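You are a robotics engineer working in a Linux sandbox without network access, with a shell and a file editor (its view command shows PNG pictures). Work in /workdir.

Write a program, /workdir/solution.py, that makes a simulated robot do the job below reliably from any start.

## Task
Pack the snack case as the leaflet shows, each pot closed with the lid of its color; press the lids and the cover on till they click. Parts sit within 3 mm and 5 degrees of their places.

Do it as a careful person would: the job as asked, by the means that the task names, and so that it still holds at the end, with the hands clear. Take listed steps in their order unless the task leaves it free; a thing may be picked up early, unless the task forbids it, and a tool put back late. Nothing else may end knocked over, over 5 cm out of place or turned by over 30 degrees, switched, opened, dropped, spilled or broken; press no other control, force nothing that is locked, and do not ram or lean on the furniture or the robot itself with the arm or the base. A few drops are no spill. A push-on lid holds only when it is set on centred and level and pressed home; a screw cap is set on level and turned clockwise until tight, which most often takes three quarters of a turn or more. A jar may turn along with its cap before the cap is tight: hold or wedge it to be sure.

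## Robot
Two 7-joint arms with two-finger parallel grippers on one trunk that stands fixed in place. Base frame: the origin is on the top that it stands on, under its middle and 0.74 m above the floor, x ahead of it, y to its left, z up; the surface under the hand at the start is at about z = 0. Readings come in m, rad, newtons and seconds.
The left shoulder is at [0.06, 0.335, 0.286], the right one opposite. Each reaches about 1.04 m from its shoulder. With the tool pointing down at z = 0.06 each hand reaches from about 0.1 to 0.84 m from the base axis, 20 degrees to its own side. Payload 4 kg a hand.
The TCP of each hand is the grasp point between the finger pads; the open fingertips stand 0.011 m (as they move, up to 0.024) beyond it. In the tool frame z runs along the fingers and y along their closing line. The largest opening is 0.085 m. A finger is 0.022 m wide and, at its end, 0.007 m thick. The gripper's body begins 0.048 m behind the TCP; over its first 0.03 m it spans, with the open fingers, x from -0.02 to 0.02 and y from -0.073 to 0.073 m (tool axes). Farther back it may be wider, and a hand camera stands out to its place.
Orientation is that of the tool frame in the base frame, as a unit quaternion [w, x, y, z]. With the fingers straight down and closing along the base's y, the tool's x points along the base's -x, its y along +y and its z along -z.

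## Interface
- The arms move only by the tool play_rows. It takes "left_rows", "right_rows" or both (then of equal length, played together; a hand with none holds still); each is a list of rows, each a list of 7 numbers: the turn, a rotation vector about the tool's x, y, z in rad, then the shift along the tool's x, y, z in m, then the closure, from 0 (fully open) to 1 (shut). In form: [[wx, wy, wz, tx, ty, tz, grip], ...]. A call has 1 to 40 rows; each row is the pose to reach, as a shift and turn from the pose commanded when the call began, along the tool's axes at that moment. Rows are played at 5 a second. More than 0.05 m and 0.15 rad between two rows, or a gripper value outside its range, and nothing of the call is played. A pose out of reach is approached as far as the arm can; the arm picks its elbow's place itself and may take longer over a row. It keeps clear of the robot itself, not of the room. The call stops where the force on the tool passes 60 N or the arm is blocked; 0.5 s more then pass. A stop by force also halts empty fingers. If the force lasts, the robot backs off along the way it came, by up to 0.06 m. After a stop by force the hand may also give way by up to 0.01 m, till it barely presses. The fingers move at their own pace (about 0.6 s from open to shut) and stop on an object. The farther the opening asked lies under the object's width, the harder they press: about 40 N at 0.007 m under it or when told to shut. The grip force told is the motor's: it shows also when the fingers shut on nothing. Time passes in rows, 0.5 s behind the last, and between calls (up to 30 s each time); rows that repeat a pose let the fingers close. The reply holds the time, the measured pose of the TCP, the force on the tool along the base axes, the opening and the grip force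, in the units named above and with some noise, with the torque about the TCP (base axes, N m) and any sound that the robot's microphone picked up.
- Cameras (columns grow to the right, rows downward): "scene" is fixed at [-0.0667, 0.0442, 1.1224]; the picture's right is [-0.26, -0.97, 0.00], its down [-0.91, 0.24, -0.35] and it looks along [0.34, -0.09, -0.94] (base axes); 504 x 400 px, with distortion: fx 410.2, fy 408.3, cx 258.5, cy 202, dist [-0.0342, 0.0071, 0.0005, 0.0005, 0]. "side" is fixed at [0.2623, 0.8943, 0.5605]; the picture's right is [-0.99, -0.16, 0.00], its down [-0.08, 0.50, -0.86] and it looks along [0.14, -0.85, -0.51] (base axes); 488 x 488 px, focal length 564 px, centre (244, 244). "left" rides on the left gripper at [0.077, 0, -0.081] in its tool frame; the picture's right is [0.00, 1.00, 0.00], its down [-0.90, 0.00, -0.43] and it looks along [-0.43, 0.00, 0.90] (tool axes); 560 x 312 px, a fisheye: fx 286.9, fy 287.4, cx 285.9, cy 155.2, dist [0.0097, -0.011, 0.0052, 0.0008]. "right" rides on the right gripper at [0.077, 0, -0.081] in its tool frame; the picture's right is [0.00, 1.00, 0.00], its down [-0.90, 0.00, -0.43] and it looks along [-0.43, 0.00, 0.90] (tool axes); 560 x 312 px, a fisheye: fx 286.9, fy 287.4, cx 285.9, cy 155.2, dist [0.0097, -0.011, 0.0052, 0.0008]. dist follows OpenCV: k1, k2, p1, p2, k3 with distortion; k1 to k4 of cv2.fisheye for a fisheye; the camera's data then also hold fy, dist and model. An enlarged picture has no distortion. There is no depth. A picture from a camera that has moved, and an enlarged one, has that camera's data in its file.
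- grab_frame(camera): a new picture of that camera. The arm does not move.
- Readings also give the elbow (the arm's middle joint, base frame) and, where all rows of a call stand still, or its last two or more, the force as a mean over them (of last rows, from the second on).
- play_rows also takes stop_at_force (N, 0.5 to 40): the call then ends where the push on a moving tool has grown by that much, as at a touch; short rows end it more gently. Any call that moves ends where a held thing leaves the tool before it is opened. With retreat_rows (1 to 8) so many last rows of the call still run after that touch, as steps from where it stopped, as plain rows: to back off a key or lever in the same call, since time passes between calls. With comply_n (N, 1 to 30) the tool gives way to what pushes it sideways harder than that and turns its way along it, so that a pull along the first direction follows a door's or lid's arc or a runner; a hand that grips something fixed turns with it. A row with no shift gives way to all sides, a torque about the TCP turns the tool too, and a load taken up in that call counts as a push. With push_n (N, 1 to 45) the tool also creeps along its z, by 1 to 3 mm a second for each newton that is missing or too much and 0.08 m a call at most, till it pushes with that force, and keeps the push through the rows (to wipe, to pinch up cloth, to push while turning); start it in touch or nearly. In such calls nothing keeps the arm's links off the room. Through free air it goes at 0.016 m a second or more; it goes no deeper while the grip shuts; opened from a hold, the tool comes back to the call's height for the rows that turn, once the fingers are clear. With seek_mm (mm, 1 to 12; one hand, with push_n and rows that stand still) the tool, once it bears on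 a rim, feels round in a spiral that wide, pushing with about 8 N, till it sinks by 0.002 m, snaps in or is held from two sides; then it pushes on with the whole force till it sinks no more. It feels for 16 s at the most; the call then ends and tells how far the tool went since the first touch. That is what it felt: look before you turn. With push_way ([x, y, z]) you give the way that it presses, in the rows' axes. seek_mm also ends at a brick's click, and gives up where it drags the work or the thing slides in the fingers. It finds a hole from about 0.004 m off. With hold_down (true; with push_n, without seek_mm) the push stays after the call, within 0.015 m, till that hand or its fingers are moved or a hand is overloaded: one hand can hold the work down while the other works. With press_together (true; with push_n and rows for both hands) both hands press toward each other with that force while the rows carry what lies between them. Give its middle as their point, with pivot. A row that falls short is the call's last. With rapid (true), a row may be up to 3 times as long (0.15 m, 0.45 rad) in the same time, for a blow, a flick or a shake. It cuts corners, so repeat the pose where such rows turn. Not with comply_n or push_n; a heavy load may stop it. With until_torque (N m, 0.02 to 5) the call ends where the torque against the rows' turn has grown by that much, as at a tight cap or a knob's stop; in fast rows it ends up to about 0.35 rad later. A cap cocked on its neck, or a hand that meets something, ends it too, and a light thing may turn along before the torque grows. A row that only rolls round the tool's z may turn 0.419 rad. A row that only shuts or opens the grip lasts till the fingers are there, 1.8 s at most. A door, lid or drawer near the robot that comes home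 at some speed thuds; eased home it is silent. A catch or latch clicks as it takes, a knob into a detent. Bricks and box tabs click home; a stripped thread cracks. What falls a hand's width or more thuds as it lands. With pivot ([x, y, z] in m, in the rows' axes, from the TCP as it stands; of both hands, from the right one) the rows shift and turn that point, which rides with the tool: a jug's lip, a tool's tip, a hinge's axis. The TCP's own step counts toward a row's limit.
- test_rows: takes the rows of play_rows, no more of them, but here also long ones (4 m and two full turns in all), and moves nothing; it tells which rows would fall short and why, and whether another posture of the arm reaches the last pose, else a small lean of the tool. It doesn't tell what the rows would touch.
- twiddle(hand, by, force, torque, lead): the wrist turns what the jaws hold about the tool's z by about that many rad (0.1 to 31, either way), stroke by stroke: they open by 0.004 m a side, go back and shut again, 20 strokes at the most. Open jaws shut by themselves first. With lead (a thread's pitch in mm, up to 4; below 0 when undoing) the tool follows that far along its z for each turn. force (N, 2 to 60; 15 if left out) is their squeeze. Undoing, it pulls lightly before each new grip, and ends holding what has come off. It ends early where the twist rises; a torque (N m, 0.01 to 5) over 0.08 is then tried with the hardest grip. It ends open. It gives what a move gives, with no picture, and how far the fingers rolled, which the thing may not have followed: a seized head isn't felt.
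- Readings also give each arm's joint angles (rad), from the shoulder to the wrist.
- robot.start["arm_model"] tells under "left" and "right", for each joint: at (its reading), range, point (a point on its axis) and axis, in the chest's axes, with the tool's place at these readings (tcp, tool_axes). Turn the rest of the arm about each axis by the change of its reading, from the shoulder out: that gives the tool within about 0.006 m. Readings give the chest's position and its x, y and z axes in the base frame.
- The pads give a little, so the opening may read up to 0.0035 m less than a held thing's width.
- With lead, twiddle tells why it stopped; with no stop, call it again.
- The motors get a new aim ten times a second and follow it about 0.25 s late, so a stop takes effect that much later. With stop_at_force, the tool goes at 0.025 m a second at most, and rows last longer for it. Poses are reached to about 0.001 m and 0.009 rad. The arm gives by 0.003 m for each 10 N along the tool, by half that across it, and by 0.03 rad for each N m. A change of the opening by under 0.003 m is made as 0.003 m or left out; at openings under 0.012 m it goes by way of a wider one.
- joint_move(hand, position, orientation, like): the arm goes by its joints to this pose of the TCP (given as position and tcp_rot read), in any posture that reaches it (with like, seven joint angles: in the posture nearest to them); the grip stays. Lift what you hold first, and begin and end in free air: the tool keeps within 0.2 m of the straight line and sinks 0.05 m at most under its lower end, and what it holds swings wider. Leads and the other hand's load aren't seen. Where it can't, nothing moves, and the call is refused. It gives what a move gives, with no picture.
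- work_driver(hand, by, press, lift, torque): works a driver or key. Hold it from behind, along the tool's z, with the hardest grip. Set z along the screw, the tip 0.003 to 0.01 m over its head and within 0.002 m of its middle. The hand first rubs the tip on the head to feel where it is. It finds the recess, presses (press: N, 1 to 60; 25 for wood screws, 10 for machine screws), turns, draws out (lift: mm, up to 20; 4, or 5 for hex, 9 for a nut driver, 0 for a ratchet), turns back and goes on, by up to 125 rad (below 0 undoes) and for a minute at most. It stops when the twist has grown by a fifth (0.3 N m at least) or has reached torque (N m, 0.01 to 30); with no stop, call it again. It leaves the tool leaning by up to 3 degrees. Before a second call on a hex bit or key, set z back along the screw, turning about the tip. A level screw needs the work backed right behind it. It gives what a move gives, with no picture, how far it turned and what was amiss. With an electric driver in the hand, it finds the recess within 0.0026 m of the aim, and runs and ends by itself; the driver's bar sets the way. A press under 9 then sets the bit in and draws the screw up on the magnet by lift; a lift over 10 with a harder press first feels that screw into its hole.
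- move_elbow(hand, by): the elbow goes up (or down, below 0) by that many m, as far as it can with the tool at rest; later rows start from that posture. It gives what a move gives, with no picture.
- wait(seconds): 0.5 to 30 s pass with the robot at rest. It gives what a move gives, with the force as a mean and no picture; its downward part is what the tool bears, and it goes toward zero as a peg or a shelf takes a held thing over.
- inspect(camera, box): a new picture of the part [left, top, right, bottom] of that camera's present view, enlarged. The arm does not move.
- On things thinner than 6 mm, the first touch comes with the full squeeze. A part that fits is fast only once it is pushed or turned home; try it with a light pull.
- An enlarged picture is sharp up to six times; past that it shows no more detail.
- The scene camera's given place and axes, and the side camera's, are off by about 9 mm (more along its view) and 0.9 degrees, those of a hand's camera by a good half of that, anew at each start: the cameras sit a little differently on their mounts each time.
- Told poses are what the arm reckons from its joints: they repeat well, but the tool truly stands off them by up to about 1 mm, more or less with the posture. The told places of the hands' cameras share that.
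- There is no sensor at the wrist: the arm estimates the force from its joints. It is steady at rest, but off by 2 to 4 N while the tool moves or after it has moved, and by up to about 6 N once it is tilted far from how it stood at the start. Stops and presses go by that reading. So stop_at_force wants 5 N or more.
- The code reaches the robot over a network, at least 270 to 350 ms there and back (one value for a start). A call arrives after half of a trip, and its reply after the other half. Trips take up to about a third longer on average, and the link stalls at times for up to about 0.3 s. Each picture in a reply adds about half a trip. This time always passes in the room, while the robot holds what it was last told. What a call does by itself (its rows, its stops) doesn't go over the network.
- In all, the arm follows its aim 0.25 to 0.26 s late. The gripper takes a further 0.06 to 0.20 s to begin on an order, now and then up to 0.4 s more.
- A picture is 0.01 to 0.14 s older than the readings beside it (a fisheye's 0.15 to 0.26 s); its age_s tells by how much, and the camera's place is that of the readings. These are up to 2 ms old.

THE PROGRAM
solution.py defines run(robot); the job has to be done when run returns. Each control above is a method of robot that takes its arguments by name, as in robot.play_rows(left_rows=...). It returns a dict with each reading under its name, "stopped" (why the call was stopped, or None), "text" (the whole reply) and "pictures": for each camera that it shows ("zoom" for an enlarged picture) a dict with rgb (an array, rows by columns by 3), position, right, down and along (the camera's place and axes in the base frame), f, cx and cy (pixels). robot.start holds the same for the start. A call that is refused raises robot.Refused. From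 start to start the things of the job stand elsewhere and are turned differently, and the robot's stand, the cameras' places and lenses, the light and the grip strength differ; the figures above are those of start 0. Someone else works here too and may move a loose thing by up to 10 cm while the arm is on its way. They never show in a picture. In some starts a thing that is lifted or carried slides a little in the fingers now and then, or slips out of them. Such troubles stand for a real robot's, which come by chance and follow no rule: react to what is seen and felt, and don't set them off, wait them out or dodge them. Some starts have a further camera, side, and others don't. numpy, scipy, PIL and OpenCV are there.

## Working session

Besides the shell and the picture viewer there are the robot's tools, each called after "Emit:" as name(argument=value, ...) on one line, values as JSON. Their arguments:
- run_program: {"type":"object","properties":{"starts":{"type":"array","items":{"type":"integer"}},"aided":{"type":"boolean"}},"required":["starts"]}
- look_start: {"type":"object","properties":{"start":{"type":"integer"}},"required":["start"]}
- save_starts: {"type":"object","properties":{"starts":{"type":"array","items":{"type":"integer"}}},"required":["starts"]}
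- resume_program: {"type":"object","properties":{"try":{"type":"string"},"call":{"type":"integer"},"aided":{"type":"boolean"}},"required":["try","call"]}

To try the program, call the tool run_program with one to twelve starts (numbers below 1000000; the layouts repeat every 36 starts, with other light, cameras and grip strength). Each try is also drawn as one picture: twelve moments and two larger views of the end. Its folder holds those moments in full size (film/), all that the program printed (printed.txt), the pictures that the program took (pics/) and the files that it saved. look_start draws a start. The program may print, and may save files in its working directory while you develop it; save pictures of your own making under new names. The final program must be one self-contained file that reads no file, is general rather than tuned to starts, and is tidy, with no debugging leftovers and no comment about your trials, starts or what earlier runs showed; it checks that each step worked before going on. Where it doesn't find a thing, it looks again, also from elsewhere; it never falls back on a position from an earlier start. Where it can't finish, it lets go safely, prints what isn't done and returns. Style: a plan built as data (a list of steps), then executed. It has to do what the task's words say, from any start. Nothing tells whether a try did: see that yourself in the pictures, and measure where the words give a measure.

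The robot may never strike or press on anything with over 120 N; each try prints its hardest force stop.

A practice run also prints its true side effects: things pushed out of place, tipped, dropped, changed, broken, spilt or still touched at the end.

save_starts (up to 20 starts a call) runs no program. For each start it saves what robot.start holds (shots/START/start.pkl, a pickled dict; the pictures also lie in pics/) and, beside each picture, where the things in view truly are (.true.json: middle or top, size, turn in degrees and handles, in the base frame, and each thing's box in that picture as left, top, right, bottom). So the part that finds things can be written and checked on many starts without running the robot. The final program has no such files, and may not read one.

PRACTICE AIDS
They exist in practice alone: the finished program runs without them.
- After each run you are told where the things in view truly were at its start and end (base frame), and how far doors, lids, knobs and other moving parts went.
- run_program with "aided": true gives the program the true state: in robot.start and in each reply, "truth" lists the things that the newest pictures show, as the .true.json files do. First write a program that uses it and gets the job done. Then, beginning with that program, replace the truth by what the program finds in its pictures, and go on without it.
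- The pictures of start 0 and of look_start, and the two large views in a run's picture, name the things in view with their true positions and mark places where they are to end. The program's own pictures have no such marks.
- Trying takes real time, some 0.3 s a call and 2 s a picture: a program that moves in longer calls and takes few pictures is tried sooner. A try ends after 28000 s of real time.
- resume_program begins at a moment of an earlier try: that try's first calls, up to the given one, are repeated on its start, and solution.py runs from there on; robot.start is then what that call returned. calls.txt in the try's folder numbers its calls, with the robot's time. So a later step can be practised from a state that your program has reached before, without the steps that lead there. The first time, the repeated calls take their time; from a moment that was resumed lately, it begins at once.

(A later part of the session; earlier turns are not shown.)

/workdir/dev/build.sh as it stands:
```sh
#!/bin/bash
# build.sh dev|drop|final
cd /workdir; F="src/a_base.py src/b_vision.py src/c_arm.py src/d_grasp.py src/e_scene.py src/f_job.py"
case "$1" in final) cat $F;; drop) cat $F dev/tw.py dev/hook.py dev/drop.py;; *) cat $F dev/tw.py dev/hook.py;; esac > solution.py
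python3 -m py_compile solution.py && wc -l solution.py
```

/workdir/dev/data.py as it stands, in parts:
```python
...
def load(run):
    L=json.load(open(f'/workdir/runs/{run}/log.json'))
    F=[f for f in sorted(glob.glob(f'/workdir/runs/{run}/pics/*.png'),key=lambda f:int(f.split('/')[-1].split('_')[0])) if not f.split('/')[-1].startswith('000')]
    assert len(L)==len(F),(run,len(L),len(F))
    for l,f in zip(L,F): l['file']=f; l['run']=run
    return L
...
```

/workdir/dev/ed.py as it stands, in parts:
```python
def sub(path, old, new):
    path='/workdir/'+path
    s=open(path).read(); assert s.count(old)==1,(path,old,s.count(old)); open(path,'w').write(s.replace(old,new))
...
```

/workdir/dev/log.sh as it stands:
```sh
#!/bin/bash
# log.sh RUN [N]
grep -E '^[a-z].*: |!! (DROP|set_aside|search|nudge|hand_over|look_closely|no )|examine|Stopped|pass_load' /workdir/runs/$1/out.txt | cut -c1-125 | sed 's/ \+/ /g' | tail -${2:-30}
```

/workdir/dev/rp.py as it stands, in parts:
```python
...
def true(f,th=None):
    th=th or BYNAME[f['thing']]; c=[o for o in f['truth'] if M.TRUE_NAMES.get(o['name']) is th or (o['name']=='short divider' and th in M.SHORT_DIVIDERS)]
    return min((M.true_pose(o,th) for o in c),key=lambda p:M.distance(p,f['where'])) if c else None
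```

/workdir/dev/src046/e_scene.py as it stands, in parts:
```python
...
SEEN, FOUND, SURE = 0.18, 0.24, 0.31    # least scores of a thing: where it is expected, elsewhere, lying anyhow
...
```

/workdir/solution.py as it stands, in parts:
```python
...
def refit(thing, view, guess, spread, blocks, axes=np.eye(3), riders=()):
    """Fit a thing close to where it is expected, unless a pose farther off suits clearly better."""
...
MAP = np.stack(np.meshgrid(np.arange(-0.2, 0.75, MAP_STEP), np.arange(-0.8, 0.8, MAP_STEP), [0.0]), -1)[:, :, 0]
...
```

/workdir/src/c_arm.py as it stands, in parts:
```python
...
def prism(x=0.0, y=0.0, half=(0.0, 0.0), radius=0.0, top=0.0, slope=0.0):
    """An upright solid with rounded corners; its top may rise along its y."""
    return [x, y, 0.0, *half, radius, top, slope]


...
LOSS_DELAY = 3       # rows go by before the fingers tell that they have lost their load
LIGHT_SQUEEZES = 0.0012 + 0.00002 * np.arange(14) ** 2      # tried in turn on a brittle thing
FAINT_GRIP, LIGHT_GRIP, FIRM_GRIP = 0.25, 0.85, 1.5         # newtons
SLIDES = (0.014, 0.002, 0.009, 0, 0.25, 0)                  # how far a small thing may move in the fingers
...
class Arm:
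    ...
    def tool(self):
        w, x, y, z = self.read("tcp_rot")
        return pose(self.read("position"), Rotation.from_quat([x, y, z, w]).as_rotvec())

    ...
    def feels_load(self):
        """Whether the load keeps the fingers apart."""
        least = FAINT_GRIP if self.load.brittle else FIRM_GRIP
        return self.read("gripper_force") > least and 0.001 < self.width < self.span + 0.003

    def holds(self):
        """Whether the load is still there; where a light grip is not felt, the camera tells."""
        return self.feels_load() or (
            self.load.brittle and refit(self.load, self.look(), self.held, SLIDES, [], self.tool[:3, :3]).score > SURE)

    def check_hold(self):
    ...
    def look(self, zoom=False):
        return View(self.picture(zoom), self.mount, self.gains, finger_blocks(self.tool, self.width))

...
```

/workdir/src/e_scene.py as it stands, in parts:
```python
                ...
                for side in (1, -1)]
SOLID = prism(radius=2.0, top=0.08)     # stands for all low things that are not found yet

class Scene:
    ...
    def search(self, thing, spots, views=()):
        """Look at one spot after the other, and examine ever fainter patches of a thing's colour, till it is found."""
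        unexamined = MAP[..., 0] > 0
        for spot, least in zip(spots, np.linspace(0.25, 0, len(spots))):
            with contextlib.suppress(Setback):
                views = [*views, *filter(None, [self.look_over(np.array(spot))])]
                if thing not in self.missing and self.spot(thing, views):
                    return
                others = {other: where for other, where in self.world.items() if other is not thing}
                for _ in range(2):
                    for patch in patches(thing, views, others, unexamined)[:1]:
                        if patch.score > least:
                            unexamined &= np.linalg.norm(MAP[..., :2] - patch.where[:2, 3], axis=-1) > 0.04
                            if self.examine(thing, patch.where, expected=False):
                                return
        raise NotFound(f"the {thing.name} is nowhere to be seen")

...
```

Emit:
run_program(starts=[100,102,104,106,110,113,116,119], aided=true)

```text
start 100: the program ran to its end; ended at 756 s after 304 calls; force stops 0; side effects: none; picture: runs/050_start100/film.png
truly, at the start (base frame, m): snack case middle [0.303, -0.139, 0.028], turned -89.0 degrees; long divider middle [0.245, -0.459, 0.03], turned -86.0 degrees; short divider middle [0.205, -0.462, 0.03], turned -86.0 degrees; short divider middle [0.165, -0.465, 0.03], turned -86.0 degrees; red dip pot middle [0.295, 0.155, 0.023], turned -90.0 degrees; yellow dip pot middle [0.208, 0.141, 0.023], turned -175.0 degrees; blue dip pot middle [0.295, 0.24, 0.023], turned -90.0 degrees; raisin box middle [0.441, -0.207, 0.011], turned -96.0 degrees; mini cracker pack middle [0.204, 0.349, 0.015], turned -118.0 degrees; oat bite pack middle [0.085, 0.114, 0.01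], turned 159.0 degrees; red dip pot lid middle [0.21, 0.24, 0.011], turned 90.0 degrees; yellow dip pot lid middle [0.376, 0.266, 0.011], turned 94.0 degrees; blue dip pot lid middle [0.135, -0.105, 0.006], turned 138.0 degrees; snack case cover middle [0.353, -0.451, 0.02], turned -86.0 degrees; leaflet middle [0.592, -0.127, 0.133], turned -91.0 degrees; white tray middle [0.29, -0.455, 0.012], turned -86.0 degrees
truly, at the end (base frame, m): snack case middle [0.303, -0.139, 0.028], turned -89.0 degrees; long divider middle [0.303, -0.139, 0.027], turned 91.0 degrees; short divider middle [0.304, -0.179, 0.027], turned 1.0 degrees; short divider middle [0.302, -0.099, 0.027], turned 1.0 degrees; red dip pot middle [0.342, -0.058, 0.024], turned -119.0 degrees; yellow dip pot middle [0.208, 0.141, 0.023], turned -175.0 degrees; blue dip pot middle [0.345, -0.219, 0.024], turned -43.0 degrees; raisin box middle [0.441, -0.207, 0.011], turned -96.0 degrees; mini cracker pack middle [0.344, -0.138, 0.021], turned -89.0 degrees; oat bite pack middle [0.085, 0.114, 0.01], turned 159.0 degrees; red dip pot lid middle [0.21, 0.24, 0.011], turned 90.0 degrees; yellow dip pot lid middle [0.376, 0.266, 0.011], turned 94.0 degrees; blue dip pot lid middle [0.135, -0.105, 0.006], turned 138.0 degrees; snack case cover middle [0.353, -0.451, 0.02], turned -86.0 degrees; white tray middle [0.29, -0.455, 0.012], turned -86.0 degrees
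 real 1317

start 102: the program ran to its end; ended at 694 s after 300 calls; force stops 0; side effects: none; picture: runs/050_start102/film.png
truly, at the start (base frame, m): snack case middle [0.369, -0.086, 0.028], turned -84.0 degrees; long divider middle [0.301, -0.39, 0.03], turned -89.0 degrees; short divider middle [0.261, -0.391, 0.03], turned -89.0 degrees; short divider middle [0.221, -0.391, 0.03], turned -89.0 degrees; red dip pot middle [0.345, 0.205, 0.023], turned -90.0 degrees; yellow dip pot middle [0.06, 0.189, 0.018], turned 22.0 degrees; blue dip pot middle [0.251, 0.401, 0.018], turned 99.0 degrees; raisin box middle [0.505, 0.044, 0.011], turned -91.0 degrees; mini cracker pack middle [0.44, 0.164, 0.02], turned 132.0 degrees; oat bite pack middle [0.577, 0.27, 0.01], turned 113.0 degrees; red dip pot lid middle [0.377, 0.44, 0.006], turned -27.0 degrees; yellow dip pot lid middle [0.372, 0.298, 0.011], turned -52.0 degrees; blue dip pot lid middle [0.215, -0.066, 0.006], turned 113.0 degrees; snack case cover middle [0.41, -0.389, 0.02], turned -89.0 degrees; leaflet middle [0.636, -0.051, 0.133], turned -90.0 degrees; white tray middle [0.345, 0.205, 0.006], turned -90.0 degrees
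truly, at the end (base frame, m): snack case middle [0.369, -0.086, 0.028], turned -84.0 degrees; long divider middle [0.37, -0.085, 0.027], turned -84.0 degrees; short divider middle [0.365, -0.046, 0.027], turned 6.0 degrees; short divider middle [0.373, -0.125, 0.027], turned 6.0 degrees; red dip pot middle [0.401, -0.002, 0.024], turned -54.0 degrees; yellow dip pot middle [0.06, 0.189, 0.018], turned 22.0 degrees; blue dip pot middle [0.418, -0.162, 0.024], turned -15.0 degrees; raisin box middle [0.505, 0.044, 0.011], turned -91.0 degrees; mini cracker pack middle [0.41, -0.083, 0.021], turned -85.0 degrees; oat bite pack middle [0.577, 0.27, 0.01], turned 113.0 degrees; red dip pot lid middle [0.377, 0.44, 0.006], turned -27.0 degrees; yellow dip pot lid middle [0.372, 0.298, 0.011], turned -52.0 degrees; blue dip pot lid middle [0.215, -0.066, 0.006], turned 113.0 degrees; snack case cover middle [0.41, -0.389, 0.02], turned -89.0 degrees; white tray middle [0.346, -0.39, 0.012], turned -89.0 degrees
 real 1114

start 104: the program ran to its end; ended at 3308 s after 961 calls; force stops 0; side effects: case crackers broken; picture: runs/050_start104/film.png
truly, at the start (base frame, m): snack case middle [0.328, -0.096, 0.028], turned -91.0 degrees; long divider middle [0.305, -0.403, 0.03], turned -95.0 degrees; short divider middle [0.265, -0.399, 0.03], turned -95.0 degrees; short divider middle [0.225, -0.396, 0.03], turned -95.0 degrees; red dip pot middle [0.345, 0.205, 0.023], turned -90.0 degrees; yellow dip pot middle [0.345, 0.12, 0.023], turned -90.0 degrees; blue dip pot middle [0.096, 0.033, 0.018], turned -167.0 degrees; raisin box middle [0.504, 0.062, 0.011], turned -97.0 degrees; mini cracker pack middle [0.356, 0.407, 0.015],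 turned -33.0 degrees; oat bite pack middle [0.271, 0.118, 0.015], turned 137.0 degrees; red dip pot lid middle [0.567, 0.183, 0.006], turned -44.0 degrees; yellow dip pot lid middle [0.418, 0.105, 0.011], turned -136.0 degrees; blue dip pot lid middle [0.079, 0.226, 0.006], turned -78.0 degrees; snack case cover middle [0.413, -0.412, 0.02], turned -95.0 degrees; leaflet middle [0.635, -0.09, 0.133], turned -90.0 degrees; white tray middle [0.345, 0.205, 0.006], turned -90.0 degrees
truly, at the end (base frame, m): snack case middle [0.328, -0.096, 0.028], turned -91.0 degrees; long divider middle [0.328, -0.096, 0.027], turned 89.0 degrees; short divider middle [0.327, -0.136, 0.027], turned -1.0 degrees; short divider middle [0.329, -0.056, 0.027], turned -1.0 degrees; red dip pot middle [0.371, -0.017, 0.024], turned -46.0 degrees; yellow dip pot middle [0.345, 0.12, 0.023], turned -90.0 degrees; blue dip pot middle [0.366, -0.178, 0.024], turned -63.0 degrees; raisin box middle [0.504, 0.062, 0.011], turned -97.0 degrees; mini cracker pack middle [0.4, 0.25, 0.02], turned -60.0 degrees; oat bite pack middle [0.271, 0.118, 0.015], turned 137.0 degrees; red dip pot lid middle [0.567, 0.183, 0.006], turned -44.0 degrees; yellow dip pot lid middle [0.418, 0.105, 0.011], turned -136.0 degrees; blue dip pot lid middle [0.079, 0.226, 0.006], turned -78.0 degrees; snack case cover middle [0.413, -0.412, 0.02], turned -95.0 degrees; white tray middle [0.35, -0.406, 0.012], turned -95.0 degrees
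truly, parts that move: door lever turns from 0 (shut) to 40 (open) degrees: -0 at the start, -0 to -0 on the way, -0 at the end
Stopped: the cracker pack would not go into its place.
 real 4534

start 106: the program ran to its end; ended at 813 s after 364 calls; force stops 0; side effects: none; picture: runs/050_start106/film.png
truly, at the start (base frame, m): snack case middle [0.372, 0.117, 0.028], turned -96.0 degrees; long divider middle [0.299, -0.208, 0.03], turned -83.0 degrees; short divider middle [0.259, -0.212, 0.03], turned -83.0 degrees; short divider middle [0.219, -0.217, 0.03], turned -83.0 degrees; red dip pot middle [0.345, 0.405, 0.023], turned -90.0 degrees; yellow dip pot middle [0.532, 0.576, 0.018], turned 158.0 degrees; blue dip pot middle [0.421, 0.37, 0.023], turned -115.0 degrees; raisin box middle [0.228, 0.373, 0.016], turned 90.0 degrees; mini cracker pack middle [0.314, 0.302, 0.02], turned 79.0 degrees; oat bite pack middle [0.388, 0.295, 0.015], turned -154.0 degrees; red dip pot lid middle [0.265, 0.616, 0.006], turned 47.0 degrees; yellow dip pot lid middle [0.144, 0.454, 0.006], turned 91.0 degrees; blue dip pot lid middle [0.148, 0.243, 0.006], turned 177.0 degrees; snack case cover middle [0.407, -0.195, 0.02], turned -83.0 degrees; leaflet middle [0.639, 0.124, 0.133], turned -92.0 degrees; white tray middle [0.345, 0.405, 0.006], turned -90.0 degrees
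truly, at the end (base frame, m): snack case middle [0.373, 0.117, 0.028], turned -96.0 degrees; long divider middle [0.373, 0.117, 0.027], turned -96.0 degrees; short divider middle [0.368, 0.077, 0.027], turned -6.0 degrees; short divider middle [0.377, 0.157, 0.027], turned -6.0 degrees; red dip pot middle [0.421, 0.193, 0.024], turned 174.0 degrees; yellow dip pot middle [0.532, 0.576, 0.018], turned 158.0 degrees; blue dip pot middle [0.404, 0.033, 0.024], turned 88.0 degrees; raisin box middle [0.228, 0.373, 0.016], turned 90.0 degrees; mini cracker pack middle [0.414, 0.113, 0.021], turned -96.0 degrees; oat bite pack middle [0.388, 0.295, 0.015], turned -154.0 degrees; red dip pot lid middle [0.265, 0.616, 0.006], turned 47.0 degrees; yellow dip pot lid middle [0.144, 0.454, 0.006], turned 91.0 degrees; blue dip pot lid middle [0.148, 0.243, 0.006], turned 177.0 degrees; snack case cover middle [0.407, -0.195, 0.02], turned -83.0 degrees; white tray middle [0.345, 0.405, 0.006], turned -90.0 degrees; white tray middle [0.344, -0.202, 0.012], turned -83.0 degrees
 real 1152

start 110: the program ran to its end; ended at 1356 s after 541 calls; force stops 0; side effects: none; picture: runs/050_start110/film.png
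truly, at the start (base frame, m): snack case middle [0.355, -0.04, 0.028], turned -90.0 degrees; long divider middle [0.295, -0.346, 0.03], turned -96.0 degrees; short divider middle [0.255, -0.342, 0.03], turned -96.0 degrees; short divider middle [0.215, -0.338, 0.03], turned -96.0 degrees; red dip pot middle [0.331, 0.251, 0.023], turned -91.0 degrees; yellow dip pot middle [0.213, -0.019, 0.018], turned -82.0 degrees; blue dip pot middle [0.376, 0.333, 0.023], turned -132.0 degrees; raisin box middle [0.496, 0.022, 0.011], turned 81.0 degrees; mini cracker pack middle [0.503, 0.338, 0.015], turned -62.0 degrees; oat bite pack middle [0.603, 0.43, 0.01], turned -32.0 degrees; red dip pot lid middle [0.166, 0.271, 0.006], turned 122.0 degrees; yellow dip pot lid middle [0.41, 0.242, 0.011], turned 158.0 degrees; blue dip pot lid middle [0.22, 0.141, 0.011], turned 131.0 degrees; snack case cover middle [0.403, -0.357, 0.02], turned -96.0 degrees; leaflet middle [0.64, -0.062, 0.133], turned -89.0 degrees; white tray middle [0.331, 0.251, 0.006], turned -91.0 degrees
truly, at the end (base frame, m): snack case middle [0.355, -0.04, 0.028], turned -90.0 degrees; long divider middle [0.355, -0.04, 0.027], turned -90.0 degrees; short divider middle [0.356, 0.0, 0.027], turned 0.0 degrees; short divider middle [0.356, -0.08, 0.027], turned -180.0 degrees; red dip pot middle [0.396, 0.04, 0.024], turned -45.0 degrees; yellow dip pot middle [0.213, -0.019, 0.018], turned -82.0 degrees; blue dip pot middle [0.395, -0.12, 0.024], turned 76.0 degrees; raisin box middle [0.496, 0.022, 0.011], turned 81.0 degrees; mini cracker pack middle [0.396, -0.041, 0.021], turned -90.0 degrees; oat bite pack middle [0.603, 0.43, 0.01], turned -32.0 degrees; red dip pot lid middle [0.166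, 0.271, 0.006], turned 122.0 degrees; yellow dip pot lid middle [0.41, 0.242, 0.011], turned 158.0 degrees; blue dip pot lid middle [0.22, 0.141, 0.011], turned 131.0 degrees; snack case cover middle [0.402, -0.357, 0.02], turned -96.0 degrees; white tray middle [0.339, -0.35, 0.012], turned -96.0 degrees
 real 2070

start 113: the program ran to its end; ended at 871 s after 408 calls; force stops 0; side effects: none; picture: runs/050_start113/film.png
truly, at the start (base frame, m): snack case middle [0.334, 0.006, 0.028], turned -95.0 degrees; long divider middle [0.3, -0.299, 0.03], turned -93.0 degrees; short divider middle [0.26, -0.297, 0.03], turned -93.0 degrees; short divider middle [0.22, -0.295, 0.03], turned -93.0 degrees; red dip pot middle [0.345, 0.305, 0.023], turned -90.0 degrees; yellow dip pot middle [0.616, 0.274, 0.018], turned 58.0 degrees; blue dip pot middle [0.251, 0.321, 0.023], turned 95.0 degrees; raisin box middle [0.53, 0.249, 0.011], turned -8.0 degrees; mini cracker pack middle [0.449, 0.406, 0.02], turned -136.0 degrees; oat bite pack middle [0.365, 0.199, 0.015], turned -81.0 degrees; red dip pot lid middle [0.16, 0.275, 0.006], turned -106.0 degrees; yellow dip pot lid middle [0.087, 0.105, 0.006], turned 23.0 degrees; blue dip pot lid middle [0.17, 0.11, 0.006], turned -12.0 degrees; snack case cover middle [0.409, -0.304, 0.02], turned -93.0 degrees; leaflet middle [0.638, -0.002, 0.133], turned -88.0 degrees; white tray middle [0.345, 0.305, 0.006], turned -90.0 degrees
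truly, at the end (base frame, m): snack case middle [0.334, 0.006, 0.028], turned -95.0 degrees; long divider middle [0.334, 0.006, 0.027], turned -95.0 degrees; short divider middle [0.33, -0.034, 0.027], turned 175.0 degrees; short divider middle [0.337, 0.046, 0.027], turned -5.0 degrees; red dip pot middle [0.382, 0.082, 0.024], turned -95.0 degrees; yellow dip pot middle [0.616, 0.274, 0.018], turned 58.0 degrees; blue dip pot middle [0.367, -0.078, 0.024], turned 45.0 degrees; raisin box middle [0.53, 0.249, 0.011], turned -8.0 degrees; mini cracker pack middle [0.375, 0.002, 0.021], turned -95.0 degrees; oat bite pack middle [0.365, 0.199, 0.015], turned -81.0 degrees; red dip pot lid middle [0.16, 0.275, 0.006], turned -106.0 degrees; yellow dip pot lid middle [0.087, 0.105, 0.006], turned 23.0 degrees; blue dip pot lid middle [0.17, 0.11, 0.006], turned -12.0 degrees; snack case cover middle [0.409, -0.304, 0.02], turned -93.0 degrees; white tray middle [0.345, -0.301, 0.012], turned -93.0 degrees
 real 1176

start 116: the program ran to its end; ended at 960 s after 410 calls; force stops 0; side effects: none; picture: runs/050_start116/film.png
truly, at the start (base frame, m): snack case middle [0.324, -0.007, 0.028], turned -96.0 degrees; long divider middle [0.248, -0.306, 0.03], turned -96.0 degrees; short divider middle [0.208, -0.302, 0.03], turned -96.0 degrees; short divider middle [0.169, -0.298, 0.03], turned -96.0 degrees; red dip pot middle [0.295, 0.305, 0.023], turned -90.0 degrees; yellow dip pot middle [0.123, -0.053, 0.018], turned -63.0 degrees; blue dip pot middle [0.206, 0.346, 0.023], turned 36.0 degrees; raisin box middle [0.498, 0.325, 0.011], turned -72.0 degrees; mini cracker pack middle [-0.048, 0.108, 0.015], turned -164.0 degrees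; oat bite pack middle [0.576, 0.268, 0.01], turned -115.0 degrees; red dip pot lid middle [0.49, 0.433, 0.006], turned -72.0 degrees; yellow dip pot lid middle [0.164, 0.091, 0.006], turned 152.0 degrees; blue dip pot lid middle [0.199, 0.249, 0.011], turned -97.0 degrees; snack case cover middle [0.357, -0.318, 0.02], turned -96.0 degrees; leaflet middle [0.593, -0.018, 0.133], turned -89.0 degrees; white tray middle [0.295, 0.305, 0.006], turned -90.0 degrees
truly, at the end (base frame, m): snack case middle [0.324, -0.007, 0.028], turned -96.0 degrees; long divider middle [0.323, -0.007, 0.027], turned -96.0 degrees; short divider middle [0.32, -0.047, 0.027], turned -6.0 degrees; short divider middle [0.328, 0.033, 0.027], turned 174.0 degrees; red dip pot middle [0.373, 0.068, 0.024], turned -51.0 degrees; yellow dip pot middle [0.123, -0.053, 0.018], turned -63.0 degrees; blue dip pot middle [0.355, -0.091, 0.024], turned -165.0 degrees; raisin box middle [0.498, 0.325, 0.011], turned -72.0 degrees; mini cracker pack middle [0.364, -0.011, 0.021], turned -96.0 degrees; oat bite pack middle [0.576, 0.268, 0.01], turned -115.0 degrees; red dip pot lid middle [0.49, 0.433, 0.006], turned -72.0 degrees; yellow dip pot lid middle [0.169, 0.09, 0.006], turned 169.0 degrees; blue dip pot lid middle [0.199, 0.249, 0.011], turned -97.0 degrees; snack case cover middle [0.356, -0.318, 0.02], turned -96.0 degrees; white tray middle [0.292, -0.311, 0.012], turned -96.0 degrees
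 real 1700

start 119: the program ran to its end; ended at 1431 s after 602 calls; force stops 0; side effects: case crackers broken; picture: runs/050_start119/film.png
truly, at the start (base frame, m): snack case middle [0.331, -0.046, 0.028], turned -100.0 degrees; long divider middle [0.315, -0.357, 0.03], turned -89.0 degrees; short divider middle [0.275, -0.358, 0.03], turned -89.0 degrees; short divider middle [0.235, -0.359, 0.03], turned -89.0 degrees; red dip pot middle [0.345, 0.255, 0.023], turned -90.0 degrees; yellow dip pot middle [0.162, -0.112, 0.018], turned 142.0 degrees; blue dip pot middle [0.251, 0.255, 0.023], turned 92.0 degrees; raisin box middle [0.145, 0.244, 0.011], turned 57.0 degrees; mini cracker pack middle [0.305, 0.169, 0.02], turned 14.0 degrees; oat bite pack middle [0.246, 0.459, 0.01], turned -46.0 degrees; red dip pot lid middle [0.178, 0.016, 0.006], turned -96.0 degrees; yellow dip pot lid middle [0.578, 0.326, 0.006], turned -25.0 degrees; blue dip pot lid middle [0.264, 0.351, 0.011], turned -67.0 degrees; snack case cover middle [0.424, -0.355, 0.02], turned -89.0 degrees; leaflet middle [0.636, -0.024, 0.133], turned -90.0 degrees; white tray middle [0.345, 0.255, 0.006], turned -90.0 degrees
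truly, at the end (base frame, m): snack case middle [0.331, -0.046, 0.028], turned -100.0 degrees; long divider middle [0.331, -0.047, 0.027], turned -100.0 degrees; short divider middle [0.323, -0.086, 0.027], turned 170.0 degrees; short divider middle [0.338, -0.007, 0.027], turned -10.0 degrees; red dip pot middle [0.385, 0.025, 0.024], turned -70.0 degrees; yellow dip pot middle [0.162, -0.112, 0.018], turned 142.0 degrees; blue dip pot middle [0.357, -0.133, 0.024], turned 36.0 degrees; raisin box middle [0.145, 0.244, 0.011], turned 57.0 degrees; mini cracker pack middle [0.355, -0.072, 0.029], turned -105.0 degrees; oat bite pack middle [0.246, 0.459, 0.01], turned -46.0 degrees; red dip pot lid middle [0.178, 0.016, 0.006], turned -96.0 degrees; yellow dip pot lid middle [0.578, 0.326, 0.006], turned -25.0 degrees; blue dip pot lid middle [0.264, 0.351, 0.011], turned -67.0 degrees; snack case cover middle [0.424, -0.355, 0.02], turned -89.0 degrees; white tray middle [0.36, -0.356, 0.012], turned -89.0 degrees
Stopped: the cracker pack would not go into its place.
 real 2003
```

```bash
cd /workdir; for s in 100 102 106 110 113 116; do echo "== $s"; dev/log.sh 050_start$s 14; done; echo "== 119"; dev/log.sh 050_start119 60
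```

```text
== 100
[53] 105s !! search long divider
[56] 110s !! search second short divider
!! DROP cracker pack row 8/22 [0.336 0.137 0.11 ]
cracker pack: something is in its way
cracker pack: it has slipped out
 [219] examine !! cracker pack False 
[219] 436s !! search cracker pack
 [240] examine !! cracker pack False 
 [249] examine !! cracker pack False 
 [261] examine !! cracker pack False 
 [276] examine !! cracker pack True [0.301 0.218 0.005] e(-0.5,0.4,0.0,-0.6) tilt 0/0 
== 102
[51] 92s !! search raisin box
!! DROP cracker pack row 14/36 [0.44 0.046 0.11 ]
cracker pack: it has slipped out
cracker pack: something is in its way
 [210] examine !! cracker pack False 
[210] 418s !! search cracker pack
 [222] examine !! cracker pack False 
 [234] examine !! cracker pack True [0.471 0.095 0.033] e(0.8,0.1,-0.0,-1.3) tilt 88/88 
[241] 565s !! hand_over left tilt 1.57
 [254] pass_load True widths 0.0416 0.0416 pa38/135
[256] 602s !! set_aside
 [275] examine !! cracker pack True [0.37 0.16 0.005] e(-0.1,0.5,0.0,0.2) tilt 0/0 
== 106
[218] 415s !! nudge make_room
[218] 415s !! nudge
cracker pack: no hand could take it where it lay
 [238] examine !! cracker pack True [0.413 0.112 0.037] e(0.1,0.5,1.5,-0.3) tilt 179/180 
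[249] 494s !! hand_over left tilt 0.01
 [262] pass_load True widths 0.0545 0.0412 pa30/156
[264] 536s !! set_aside
 [280] examine !! cracker pack True [ 0.431 -0.409 0. ] e(-0.5,0.6,0.0,-0.1) tilt 0/0 
!! DROP cracker pack row 15/38 [ 0.504 -0.194 0.109]
cracker pack: it has slipped out
 [315] examine !! cracker pack False 
[315] 647s !! search cracker pack
 [327] examine !! cracker pack False 
 [339] examine !! cracker pack True [ 0.545 -0.226 0. ] e(-0.5,1.0,0.0,0.3) tilt 0/0 
== 110
[387] 1015s !! hand_over right tilt 1.51
[387] 1015s !! set_aside
 [404] examine !! cracker pack True [0.323 0.19 0.027] e(-1.9,0.1,-0.8,-74.5) tilt 90/90 
[416] 1080s !! hand_over right tilt 1.57
[416] 1080s !! set_aside
 [433] examine !! cracker pack True [0.323 0.191 0.028] e(-1.6,-0.1,-0.4,34.8) tilt 90/90 
[445] 1142s !! hand_over right tilt 1.57
 [458] pass_load True widths 0.0424 0.042 pa38/126
[460] 1177s !! set_aside
 [476] examine !! cracker pack True [0.4 0.46 0.03] unseen 
[483] 1229s !! hand_over left tilt 0.01
 [496] pass_load True widths 0.058 0.0413 pa47/168
[498] 1274s !! set_aside
 [515] examine !! cracker pack True [ 0.371 -0.59 0. ] e(0.2,0.7,0.0,0.2) tilt 0/0 
== 113
cracker pack: something is in its way
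 [311] examine !! cracker pack True [0.372 0.019 0.006] !!e(0.5,5.2,-8.0,13.3) tilt 0/90 
[311] 651s !! nudge make_room
[311] 651s !! nudge
cracker pack: no hand could take it where it lay
 [328] examine !! cracker pack True [ 0.372 -0.005 0.015] !!e(-1.5,-4.2,1.1,13.5) tilt 0/90 
[328] 699s !! nudge make_room
[328] 699s !! nudge
cracker pack: no hand could take it where it lay
 [340] examine !! cracker pack True [0.371 0.014 0.03 ] e(-0.2,0.3,1.1,-10.6) tilt 90/90 
[350] 756s !! hand_over left tilt 1.57
 [363] pass_load True widths 0.0416 0.0416 pa32/123
[365] 788s !! set_aside
 [381] examine !! cracker pack True [ 0.369 -0.53 0. ] e(0.1,-0.3,0.0,0.5) tilt 0/0 
== 116
 [248] examine !! cracker pack False 
 [266] examine !! cracker pack True [0.129 0.129 0.02 ] e(-0.4,0.4,-0.6,-1.4) tilt 90/90 
[277] 624s !! hand_over right tilt 1.57
[277] 624s !! set_aside
 [295] examine !! cracker pack True [0.31 0.235 0.025] e(-0.3,0.4,-0.0,0.3) tilt 88/90 
[305] 713s !! hand_over right tilt 1.60
 [318] pass_load True widths 0.0585 0.0417 pa49/148
[320] 752s !! set_aside
 [336] examine !! cracker pack True [0.37 0.521 0. ] e(-0.3,-0.2,-0.0,0.2) tilt 0/0 
!! DROP cracker pack row 15/30 [0.407 0.217 0.11 ]
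cracker pack: it has slipped out
 [373] examine !! cracker pack False 
[373] 857s !! search cracker pack
 [388] examine !! cracker pack True [0.404 0.263 0.005] e(0.3,-0.7,-0.0,-0.1) tilt 0/0 
== 119
!! DROP cracker pack row 8/21 [0.352 0.056 0.109]
cracker pack: something is in its way
 [205] examine !! cracker pack False 
[205] 383s !! search cracker pack
 [217] examine !! cracker pack False 
 [229] examine !! cracker pack True [0.412 0.07 0.023] e(-0.8,0.3,-0.5,16.7) tilt 90/90 
[236] 518s !! hand_over left tilt 1.66
[236] 518s !! set_aside
 [250] examine !! cracker pack True [0.411 0.226 0.027] e(-0.4,0.6,-0.9,-38.4) tilt 90/90 
[257] 599s !! hand_over left tilt 1.57
 [271] pass_load True widths 0.0424 0.042 pa36/133
[273] 640s !! set_aside
 [289] examine !! cracker pack True [ 0.369 -0.59 0. ] e(-0.2,0.1,0.0,0.1) tilt 0/0 
!! DROP cracker pack row 31/42 [ 0.431 -0.144 0.109]
cracker pack: something is in its way
[307] 722s !! set_aside
cracker pack: it has slipped out
 [332] examine !! cracker pack True [ 0.475 -0.166 0. ] e(-0.4,0.5,-0.0,-0.3) tilt 0/0 
[395] 907s !! set_aside
 [409] examine !! cracker pack True [0.4 0.223 0.005] !!e(-0.3,2.7,0.0,0.7) tilt 0/0 
cracker pack: the cracker pack is not where it was
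 [460] examine !! cracker pack True [0.4 0.226 0.034] !!e(-0.3,4.3,-1.1,0.1) tilt 177/0 
[469] 1081s !! hand_over left tilt 0.05
 [482] pass_load True widths 0.058 0.0412 pa32/159
[484] 1124s !! set_aside
cracker pack: it has slipped out
 [509] examine !! cracker pack True [ 0.388 -0.061 0.036] e(2.2,-0.8,-0.0,-0.5) tilt 178/0 
[509] 1209s !! nudge make_room
[509] 1209s !! nudge
cracker pack: no hand could take it where it lay
 [523] examine !! cracker pack True [ 0.365 -0.053 0.006] !!e(-3.5,0.2,0.0,-0.7) tilt 0/0 
[530] 1273s !! set_aside
 [547] examine !! cracker pack True [0.371 0.221 0.034] e(1.6,-1.1,-1.2,0.1) tilt 178/0 
[557] 1337s !! hand_over right tilt 0.03
 [590] pass_load True widths 0.058 0.0393 pa30/173
[592] 1406s !! set_aside
cracker pack: it has slipped out
Stopped: the cracker pack would not go into its place.
```

```bash
cd /workdir && dev/log.sh 050_start104 90; cat dev/calls.py; cat dev/pics.py
```

```text
!! DROP cracker pack row 10/23 [0.45 0.131 0.111]
cracker pack: it has slipped out
 [228] examine !! cracker pack False 
[228] 440s !! search cracker pack
 [240] examine !! cracker pack False 
 [252] examine !! cracker pack True [0.46 0.24 0.038] e(0.3,0.7,-0.6,-0.1) tilt 170/171 
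cracker pack: it has slipped out
 [271] examine !! cracker pack True [0.46 0.241 0.037] e(0.0,1.1,-2.0,-88.9) tilt 172/172 
cracker pack: the cracker pack is not where it was
 [286] examine !! cracker pack True [0.459 0.24 0.036] !!e(-0.7,-0.1,-2.8,-89.7) tilt 172/172 
cracker pack: it has slipped out
 [331] examine !! cracker pack True [0.458 0.237 0.037] e(-0.2,0.1,-2.0,-89.6) tilt 167/172 
[338] 827s !! hand_over left tilt 0.19
[338] 827s !! set_aside
 [352] examine !! cracker pack False 
[352] 853s !! search cracker pack
 [364] examine !! cracker pack True [0.411 0.232 0.012] !!e(3.7,-4.7,-9.0,46.7) tilt 92/180 
cracker pack: the cracker pack is not where it was
 [379] examine !! cracker pack False 
[379] 950s !! search cracker pack
 [391] examine !! cracker pack True [0.411 0.232 0.012] !!e(3.6,-5.2,-8.8,38.5) tilt 92/180 
cracker pack: the cracker pack is not where it was
 [404] examine !! cracker pack False 
[404] 1044s !! search cracker pack
 [416] examine !! cracker pack True [0.411 0.232 0.012] !!e(3.8,-4.8,-8.3,52.4) tilt 92/180 
cracker pack: the cracker pack is not where it was
 [429] examine !! cracker pack False 
[429] 1143s !! search cracker pack
 [441] examine !! cracker pack False 
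 [456] examine !! cracker pack False 
 [471] examine !! cracker pack False 
 [480] examine !! cracker pack False 
 [495] examine !! cracker pack False 
 [507] examine !! cracker pack False 
 [522] examine !! cracker pack False 
 [531] examine !! cracker pack False 
 [543] examine !! cracker pack False 
 [555] examine !! cracker pack False 
 [570] examine !! cracker pack False 
 [582] examine !! cracker pack False 
 [597] examine !! cracker pack False 
 [606] examine !! cracker pack False 
 [621] examine !! cracker pack False 
 [630] examine !! cracker pack False 
 [642] examine !! cracker pack False 
 [651] examine !! cracker pack False 
 [666] examine !! cracker pack True [0.4 0.25 0.033] e(0.0,-0.0,-2.0,-89.9) tilt 179/180 
cracker pack: the cracker pack is not where it was
 [679] examine !! cracker pack True [0.411 0.232 0.012] !!e(3.7,-4.8,-8.9,55.1) tilt 92/180 
cracker pack: the cracker pack is not where it was
 [692] examine !! cracker pack False 
[692] 2212s !! search cracker pack
 [704] examine !! cracker pack False 
 [725] examine !! cracker pack False 
 [734] examine !! cracker pack False 
 [749] examine !! cracker pack False 
 [761] examine !! cracker pack False 
 [776] examine !! cracker pack False 
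 [785] examine !! cracker pack False 
 [797] examine !! cracker pack False 
 [806] examine !! cracker pack False 
 [818] examine !! cracker pack False 
 [830] examine !! cracker pack False 
 [845] examine !! cracker pack False 
 [857] examine !! cracker pack False 
 [869] examine !! cracker pack False 
 [878] examine !! cracker pack False 
 [890] examine !! cracker pack False 
 [899] examine !! cracker pack False 
 [914] examine !! cracker pack False 
 [923] examine !! cracker pack False 
 [941] examine !! cracker pack True [0.4 0.25 0.033] e(0.1,-0.1,-2.0,89.9) tilt 179/180 
cracker pack: the cracker pack is not where it was
 [954] examine !! cracker pack True [0.411 0.232 0.012] !!e(3.7,-4.9,-8.8,52.4) tilt 92/180 
cracker pack: the cracker pack is not where it was
Stopped: the cracker pack would not go into its place.
"""calls.py RUN FROM TO"""
import sys,pickle,numpy as np
from scipy.spatial.transform import Rotation as R
np.set_printoptions(suppress=True,precision=3)
L=pickle.load(open(f'/workdir/runs/{sys.argv[1]}/rec.pkl','rb'))
for i in range(int(sys.argv[2]),min(len(L),int(sys.argv[3])+1)):
    n,k,r=L[i]
    if isinstance(r,str): print(i,n,r[:100]); continue
    if n=='test_rows': print(i,'test',r['text'][:110].replace('\n',' ')); continue
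    if n not in('play_rows','start'): print(i,n); continue
    for h in('left','right'):
        if h+'_rows' in k or n=='start':
            w,x,y,z=r[h+'_tcp_rot']; T=R.from_quat([x,y,z,w]).as_matrix()
            print(i,h[0],len(k.get(h+'_rows',[])),np.array(r[h+'_position']),'yaw %.2f lean %.2f'%(np.arctan2(-T[0,1],T[1,1]),np.arctan2(T[2,0],-T[2,2])),'w',r[h+'_grip_width'],'F',r[h+'_wrist_force'],(r.get('stopped') or '')[:70].replace('stopped in ','').replace('the force on the tool',''))
"""pics.py RUN CALL... [RUN CALL...]: montage of the pictures of these calls (or the next ones that have a picture)"""
from rp import *
def pic_files(run):
    R=Replay(run,0); k=0; out={}
    for i,(n,_,r) in enumerate(R.L):
        if i and isinstance(r,dict) and r.get('pictures'): out[i]=R.files[k]; k+=1
    return out
if __name__=='__main__':
    ims=[]
    for c in sys.argv[1:]:
        if '_' in c: P=pic_files(c); continue
        c=min(k for k in P if k>=int(c))
        im=cv2.resize(cv2.imread(P[c]),(420,234),interpolation=cv2.INTER_AREA); cv2.putText(im,str(c),(4,14),0,0.5,(0,0,255),1); ims.append(im)
    mont(ims,3,'view/m.png')
```

```bash
cd /workdir && cp dev/final_046.py solution.py && cat > dev/grips.py <<'EOF'
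"""grips.py RUN FROM TO: asked opening, width, force of each call"""
import sys,pickle
L=pickle.load(open(f'/workdir/runs/{sys.argv[1]}/rec.pkl','rb')); out=[]
for i in range(int(sys.argv[2]),min(len(L),int(sys.argv[3])+1)):
    n,k,r=L[i]
    if n!='play_rows' or isinstance(r,str): continue
    for h in('left','right'):
        if h+'_rows' in k:
            a=85*(1-k[h+'_rows'][-1][6])
            if a<52: out.append(f"{i}{h[0]} {a:.1f}/{1000*r[h+'_grip_width']:.1f} {r[h+'_gripper_force']:.1f}N z{1000*r[h+'_position'][2]:.0f}"+(' X:'+r['stopped'][-45:] if r['stopped'] else '')+(' '+[l for l in r['text'].split('\n') if l.startswith('heard')][0][:40] if 'heard' in r['text'] else ''))
print(' | '.join(out))
EOF
python3 dev/grips.py 050_start119 290 400; echo; sed -n '/^\[307\]/,/\[409\] examine/p' runs/050_start119/out.txt | grep -v aim_camera | cut -c1-140; echo; python3 dev/grips.py 050_start104 252 345; python3 - <<'EOF'
import glob,json
xs=[]
for f in glob.glob('/workdir/shots/*/pics/*scene*.true.json')+glob.glob('/workdir/shots/*/*scene*.true.json'):
    T=json.load(open(f)); T=T if isinstance(T,list) else T.get('things',T)
    xs+=[(o['centre'][0],o['name']) for o in T if 'centre' in o]
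print(len(xs),sorted(set(xs))[:6])
EOF
```

```text
291r 50.0/50.4 0.1N z110 | 293r 50.0/50.4 0.0N z35 | 295r 40.8/41.6 0.9N z35 | 296r 40.8/41.6 0.8N z109 | 298r 48.0/48.3 0.1N z109 | 299r 40.8/40.3 0.1N z109 | 305r 40.8/40.3 0.0N z39 X: the row's line, as far along as the tool got | 307r 40.8/40.3 0.0N z120 | 311r 40.8/40.3 0.1N z69 | 314r 40.8/40.3 0.1N z120 | 337l 50.0/50.4 0.2N z111 | 338l 50.0/50.4 0.1N z111 | 340l 50.0/50.4 0.1N z36 | 342l 40.8/41.2 0.1N z36 X:l; the commanded pose is now the measured one | 343l 50.0/50.0 0.1N z36 | 344l 40.8/41.2 0.0N z36 | 345l 50.0/50.0 0.1N z36 | 346l 40.7/41.2 0.1N z36 | 347l 50.0/50.0 0.0N z36 | 348l 40.6/41.2 0.0N z36 | 349l 50.0/50.0 0.0N z36 | 350l 40.5/39.9 0.0N z36 | 351l 50.0/50.0 0.0N z36 | 352l 40.3/39.9 0.0N z36 | 353l 50.0/50.0 0.1N z36 | 354l 40.1/39.9 0.0N z36 | 355l 50.0/50.0 0.1N z36 | 356l 39.8/39.9 0.0N z36 | 357l 50.0/50.0 0.0N z36 | 358l 39.5/39.9 0.0N z36 | 359l 50.0/50.0 0.0N z36 | 360l 39.2/39.3 0.1N z36 | 361l 50.0/50.0 0.0N z36 | 362l 38.8/39.3 0.0N z36 | 363l 50.0/50.0 0.1N z36 | 364l 38.4/38.4 1.4N z36 | 365l 38.4/38.4 1.3N z110 | 367l 38.4/38.4 0.7N z109 | 369l 38.4/38.4 0.7N z47 | 370l 38.4/38.4 1.8N z48 | 371l 38.4/38.4 1.1N z48 | 372l 38.4/38.4 0.4N z48 | 373l 38.4/38.4 0.7N z41 | 375l 38.4/38.4 0.8N z41 | 376l 38.4/38.4 0.9N z41 | 377l 38.4/38.4 1.5N z42 | 378l 46.0/46.4 0.1N z42 | 379l 46.0/46.4 0.1N z118 | 382l 48.0/46.4 0.0N z112 | 384l 48.0/46.4 0.1N z37 | 386l 44.8/46.4 0.1N z37 | 387l 48.0/46.4 0.1N z37 | 388l 44.8/46.4 0.1N z37 | 389l 48.0/46.4 0.1N z37 | 390l 44.7/46.4 0.0N z37 | 391l 48.0/46.4 0.0N z37 | 392l 44.6/46.4 0.1N z37 | 393l 48.0/46.4 0.0N z37 | 394l 44.5/44.3 2.6N z37 | 395l 44.5/44.3 2.5N z105 | 397l 44.5/44.3 2.6N z75 | 398l 44.5/44.3 2.5N z35 X: the row's line, as far along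 as the tool got | 399l 50.0/50.4 0.1N z36 | 400l 50.0/50.4 0.2N z112

[307] 722s !! set_aside
cracker pack: it has slipped out
[312] 732s !! regroup pa13/90 pa30/43 pa37/47 pa2/41 pa29/65
  [332] examine !! cracker pack True [ 0.475 -0.166  0.   ] e(-0.4,0.5,-0.0,-0.3) tilt 0/0 
  [338] approach left [-0.02 -0.  ] [ 0. -0. 35.] 
  [339] measure e(0.7,0.5,-0.0,-0.5) tilt 0/0 pa45/102 pa45/102
  [341] measure e(1.0,0.9,-0.0,-0.1) tilt 0/0 pa47/102 pa47/102
   [342] stopped in row 2 (left hand): the held thing left the tool; the commanded pose is now the measured o
  [368] measure_load 1.2 67.6 e(0.7,1.4,-1.4,0.1) tilt 0/0 ca56/216 ca56/217 pa42/74 pa45/74
  [377] has_settled ok 0.4 0.8 e(0.2,1.0,0.8,-0.0) tilt 0/0 pa23/50 pa30/50
  [380] measure e(-1.6,1.2,-0.0,0.0) tilt 0/0 pa28/102 pa32/102
  [380] check stray 2.8 0.0 e(-1.8,1.5,0.0,0.3) tilt 0/0 pa28/102 pa32/102
  [382] approach left [-0.17  0.01] [ 0. -0. 31.] 
  [383] measure e(-1.5,1.4,-0.0,-0.7) tilt 0/0 pa32/104 pa32/104
  [385] measure e(-0.4,1.0,-0.0,0.2) tilt 0/0 pa42/63 pa42/63
[395] 907s !! set_aside
   [398] stopped in row 11 (left hand): touch; the commanded pose now l
  [409] examine !! cracker pack True [0.4   0.223 0.005] !!e(-0.3,2.7,0.0,0.7) tilt 0/0 

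258l 44.8/45.5 11.8N z40 | 259l 44.8/45.1 0.0N z58 X:l; the commanded pose is now the measured one | 262l 44.8/45.1 0.0N z120 | 295r 44.8/45.1 0.0N z37 | 297r 44.8/45.1 0.1N z36 | 299r 44.7/45.1 0.0N z36 | 301r 44.6/44.4 0.0N z36 | 303r 44.5/44.4 0.1N z36 | 305r 44.3/44.4 0.0N z36 | 307r 44.1/44.4 0.1N z36 | 309r 43.8/44.4 0.1N z36 | 311r 43.5/43.7 0.2N z37 | 313r 43.2/43.7 0.0N z37 | 315r 42.8/42.7 1.0N z37 | 316r 42.8/42.3 0.1N z107 | 319r 42.8/42.3 0.0N z119 | 322r 42.8/42.3 0.1N z248 | 337l 40.8/42.3 3.7N z38 | 338l 40.8/42.0 3.5N z110 | 340l 40.8/42.0 2.9N z80 | 341l 40.8/41.6 1.5N z35 X:l; the commanded pose is now the measured one | 342l 46.0/46.5 0.2N z35 | 343l 46.0/46.5 0.2N z111
576 [(-0.048, 'mini cracker pack'), (0.0, 'blue dip pot lid'), (0.018, 'oat bite pack'), (0.031, 'red dip pot lid'), (0.039, 'oat bite pack'), (0.04, 'red dip pot lid')]
```

```bash
cd /workdir/dev && cat > e.py <<'EOF'
from ed import *
sub('src/c_arm.py', "LIGHT_SQUEEZES = 0.0012 + 0.00002 * np.arange(14) ** 2      # tried", "LIGHT_SQUEEZES = 0.0009 + 0.000002 * np.arange(13) ** 3     # tried")
sub('src/c_arm.py', '''        return self.feels_load() or (
            self.load.brittle and refit(self.load, self.look(), self.held, SLIDES, [], self.tool[:3, :3]).score > SURE)
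''', '''        if self.feels_load() or not self.load.brittle:
            return self.feels_load()
        sighting = refit(self.load, self.look(), self.held, SLIDES, [], self.tool[:3, :3])
        return sighting.score > SURE and sighting.points > 60
''')
sub('src/e_scene.py', "unexamined = MAP[..., 0] > 0\n", "unexamined = MAP[..., 0] > TABLE_EDGE\n")
sub('src/e_scene.py', "SOLID = prism(", "TABLE_EDGE = -0.09      # farther back, the cameras see the floor\nSOLID = prism(")
EOF
python3 e.py; cd ..; dev/build.sh final && cp solution.py dev/final_051.py && diff dev/final_046.py solution.py; awk 'length>120' solution.py; python3 -m pyflakes solution.py 2>&1 | head
```

```text
2209 solution.py
32a33
>     brittle: bool = False   # it is gripped as lightly as will hold it
48c49
< CRACKERS = Thing("cracker pack", "pack", (0.046, 0.042, 0.030), "cream", 0.0025)
---
> CRACKERS = Thing("cracker pack", "pack", (0.046, 0.042, 0.030), "cream", 0.0025, brittle=True)
193a195
> PALE_COLOURS = {"white": 0.13, "pale": 0.3}     # most saturation
205,206c207,208
<     if colour == "white":
<         return ramp(-saturation, -0.13, 0.06) * ramp(value, 0.42, 0.15)
---
>     if colour in PALE_COLOURS:
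>         return ramp(-saturation, -PALE_COLOURS[colour], 0.06) * ramp(value, 0.42, 0.15)
465a468
> SEEN, FOUND, SURE = 0.18, 0.24, 0.31    # least scores of a thing: where it is expected, elsewhere, lying anyhow
597a601
>     colour = "pale" if lift and thing.colour == "cream" else thing.colour   # all else in the case is gaudy
601c605
<         votes += weight * likeness(view.colours(points), thing.colour)
---
>         votes += weight * likeness(view.colours(points), colour)
605a610,611
>         elif colour == "pale" and other is CASE:
>             votes[outside(other, where, MAP) > -0.012] = 0
952a959,961
> LIGHT_SQUEEZES = 0.0009 + 0.000002 * np.arange(13) ** 3     # tried in turn on a brittle thing
> FAINT_GRIP, LIGHT_GRIP, FIRM_GRIP = 0.25, 0.85, 1.5         # newtons
> SLIDES = (0.014, 0.002, 0.009, 0, 0.25, 0)                  # how far a small thing may move in the fingers
963c972
<         self.trail = [self.tool]    # the rows played lately
---
>         self.trail = []             # the last rows played with the load in the fingers
998a1008,1012
>     def feels_load(self):
>         """Whether the load keeps the fingers apart."""
>         least = FAINT_GRIP if self.load.brittle else FIRM_GRIP
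>         return self.read("gripper_force") > least and 0.001 < self.width < self.span + 0.003
> 
1000,1001c1014,1022
<         """Whether the load still keeps the fingers apart."""
<         return self.read("gripper_force") > 1.5 and 0.001 < self.width < self.span + 0.003
---
>         """Whether the load is still there; where a light grip is not felt, the camera tells."""
>         if self.feels_load() or not self.load.brittle:
>             return self.feels_load()
>         sighting = refit(self.load, self.look(), self.held, SLIDES, [], self.tool[:3, :3])
>         return sighting.score > SURE and sighting.points > 60
> 
>     def check_hold(self):
>         if self.load and not self.holds():
>             raise Setback("it has slipped out")
1040c1061
<             part = tools[first:first + 40]
---
>             part, carrying = tools[first:first + 40], self.load and self.feels_load()
1043,1044c1064,1066
<             reached = np.argmin([np.linalg.norm(row - self.tool) for row in part])
<             self.trail = [*self.trail, *part[:reached + 1]][-LOSS_DELAY:]
---
>             if carrying:
>                 reached = np.argmin([np.linalg.norm(row - self.tool) for row in part])
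>                 self.trail = [*self.trail, *part[:reached + 1]][-LOSS_DELAY:]
1123c1145,1147
<         if not self.play(paced([self.tool, *path], step, turn, eased=True) + [path[-1]]):
---
>         arrived = self.play(paced([self.tool, *path], step, turn, eased=True) + [path[-1]])
>         self.check_hold()
>         if not arrived:
1150c1174
<         self.load, self.grip = thing, flattened(thing, grip)
---
>         self.load, self.grip, self.trail = thing, flattened(thing, grip), [self.tool]
1153,1155c1177,1180
<         self.set_opening(max(0, self.span - STYLES[thing.kind].squeeze))
<         if not self.holds():
<             self.load = None
---
>         for squeeze in LIGHT_SQUEEZES if thing.brittle else [STYLES[thing.kind].squeeze]:
>             self.set_opening(max(0, self.span - squeeze))
>             if self.feels_load() and self.read("gripper_force") > LIGHT_GRIP:
>                 return True
1157c1182,1183
<         return self.load is not None
---
>         self.load = None
>         return False
1390c1416
< SEEN, FOUND, SURE = 0.18, 0.24, 0.31    # least scores of a thing: where it is expected, elsewhere, lying anyhow
---
> TABLE_EDGE = -0.09      # farther back, the cameras see the floor
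1608c1634
<         examined = []
---
>         unexamined = MAP[..., 0] > TABLE_EDGE
1610,1618c1636,1646
<             views = [*views, *filter(None, [self.look_over(np.array(spot))])]
<             if thing not in self.missing and self.spot(thing, views):
<                 return
<             others = {other: where for other, where in self.world.items() if other is not thing}
<             for patch in patches(thing, views, others, True):
<                 if patch.score > least and all(distance(patch.where, other) > 0.05 for other in examined):
<                     examined.append(patch.where)
<                     if self.examine(thing, patch.where, expected=False):
<                         return
---
>             with contextlib.suppress(Setback):
>                 views = [*views, *filter(None, [self.look_over(np.array(spot))])]
>                 if thing not in self.missing and self.spot(thing, views):
>                     return
>                 others = {other: where for other, where in self.world.items() if other is not thing}
>                 for _ in range(2):
>                     for patch in patches(thing, views, others, unexamined)[:1]:
>                         if patch.score > least:
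>                             unexamined &= np.linalg.norm(MAP[..., :2] - patch.where[:2, 3], axis=-1) > 0.04
>                             if self.examine(thing, patch.where, expected=False):
>                                 return
1899,1900c1927
<         if not giver.holds():
<             raise Setback("it has slipped out")
---
>         giver.check_hold()
1919,1920c1946
<         if not arm.holds():
<             raise Setback("it has slipped out")
---
>         arm.check_hold()
1978c2004
<         own = refit(thing, view, held, (0.014, 0.002, 0.009, 0, 0.25, 0), blocks, axes)
---
>         own = refit(thing, view, held, SLIDES, blocks, axes)
python3.13: No module named pyflakes
```

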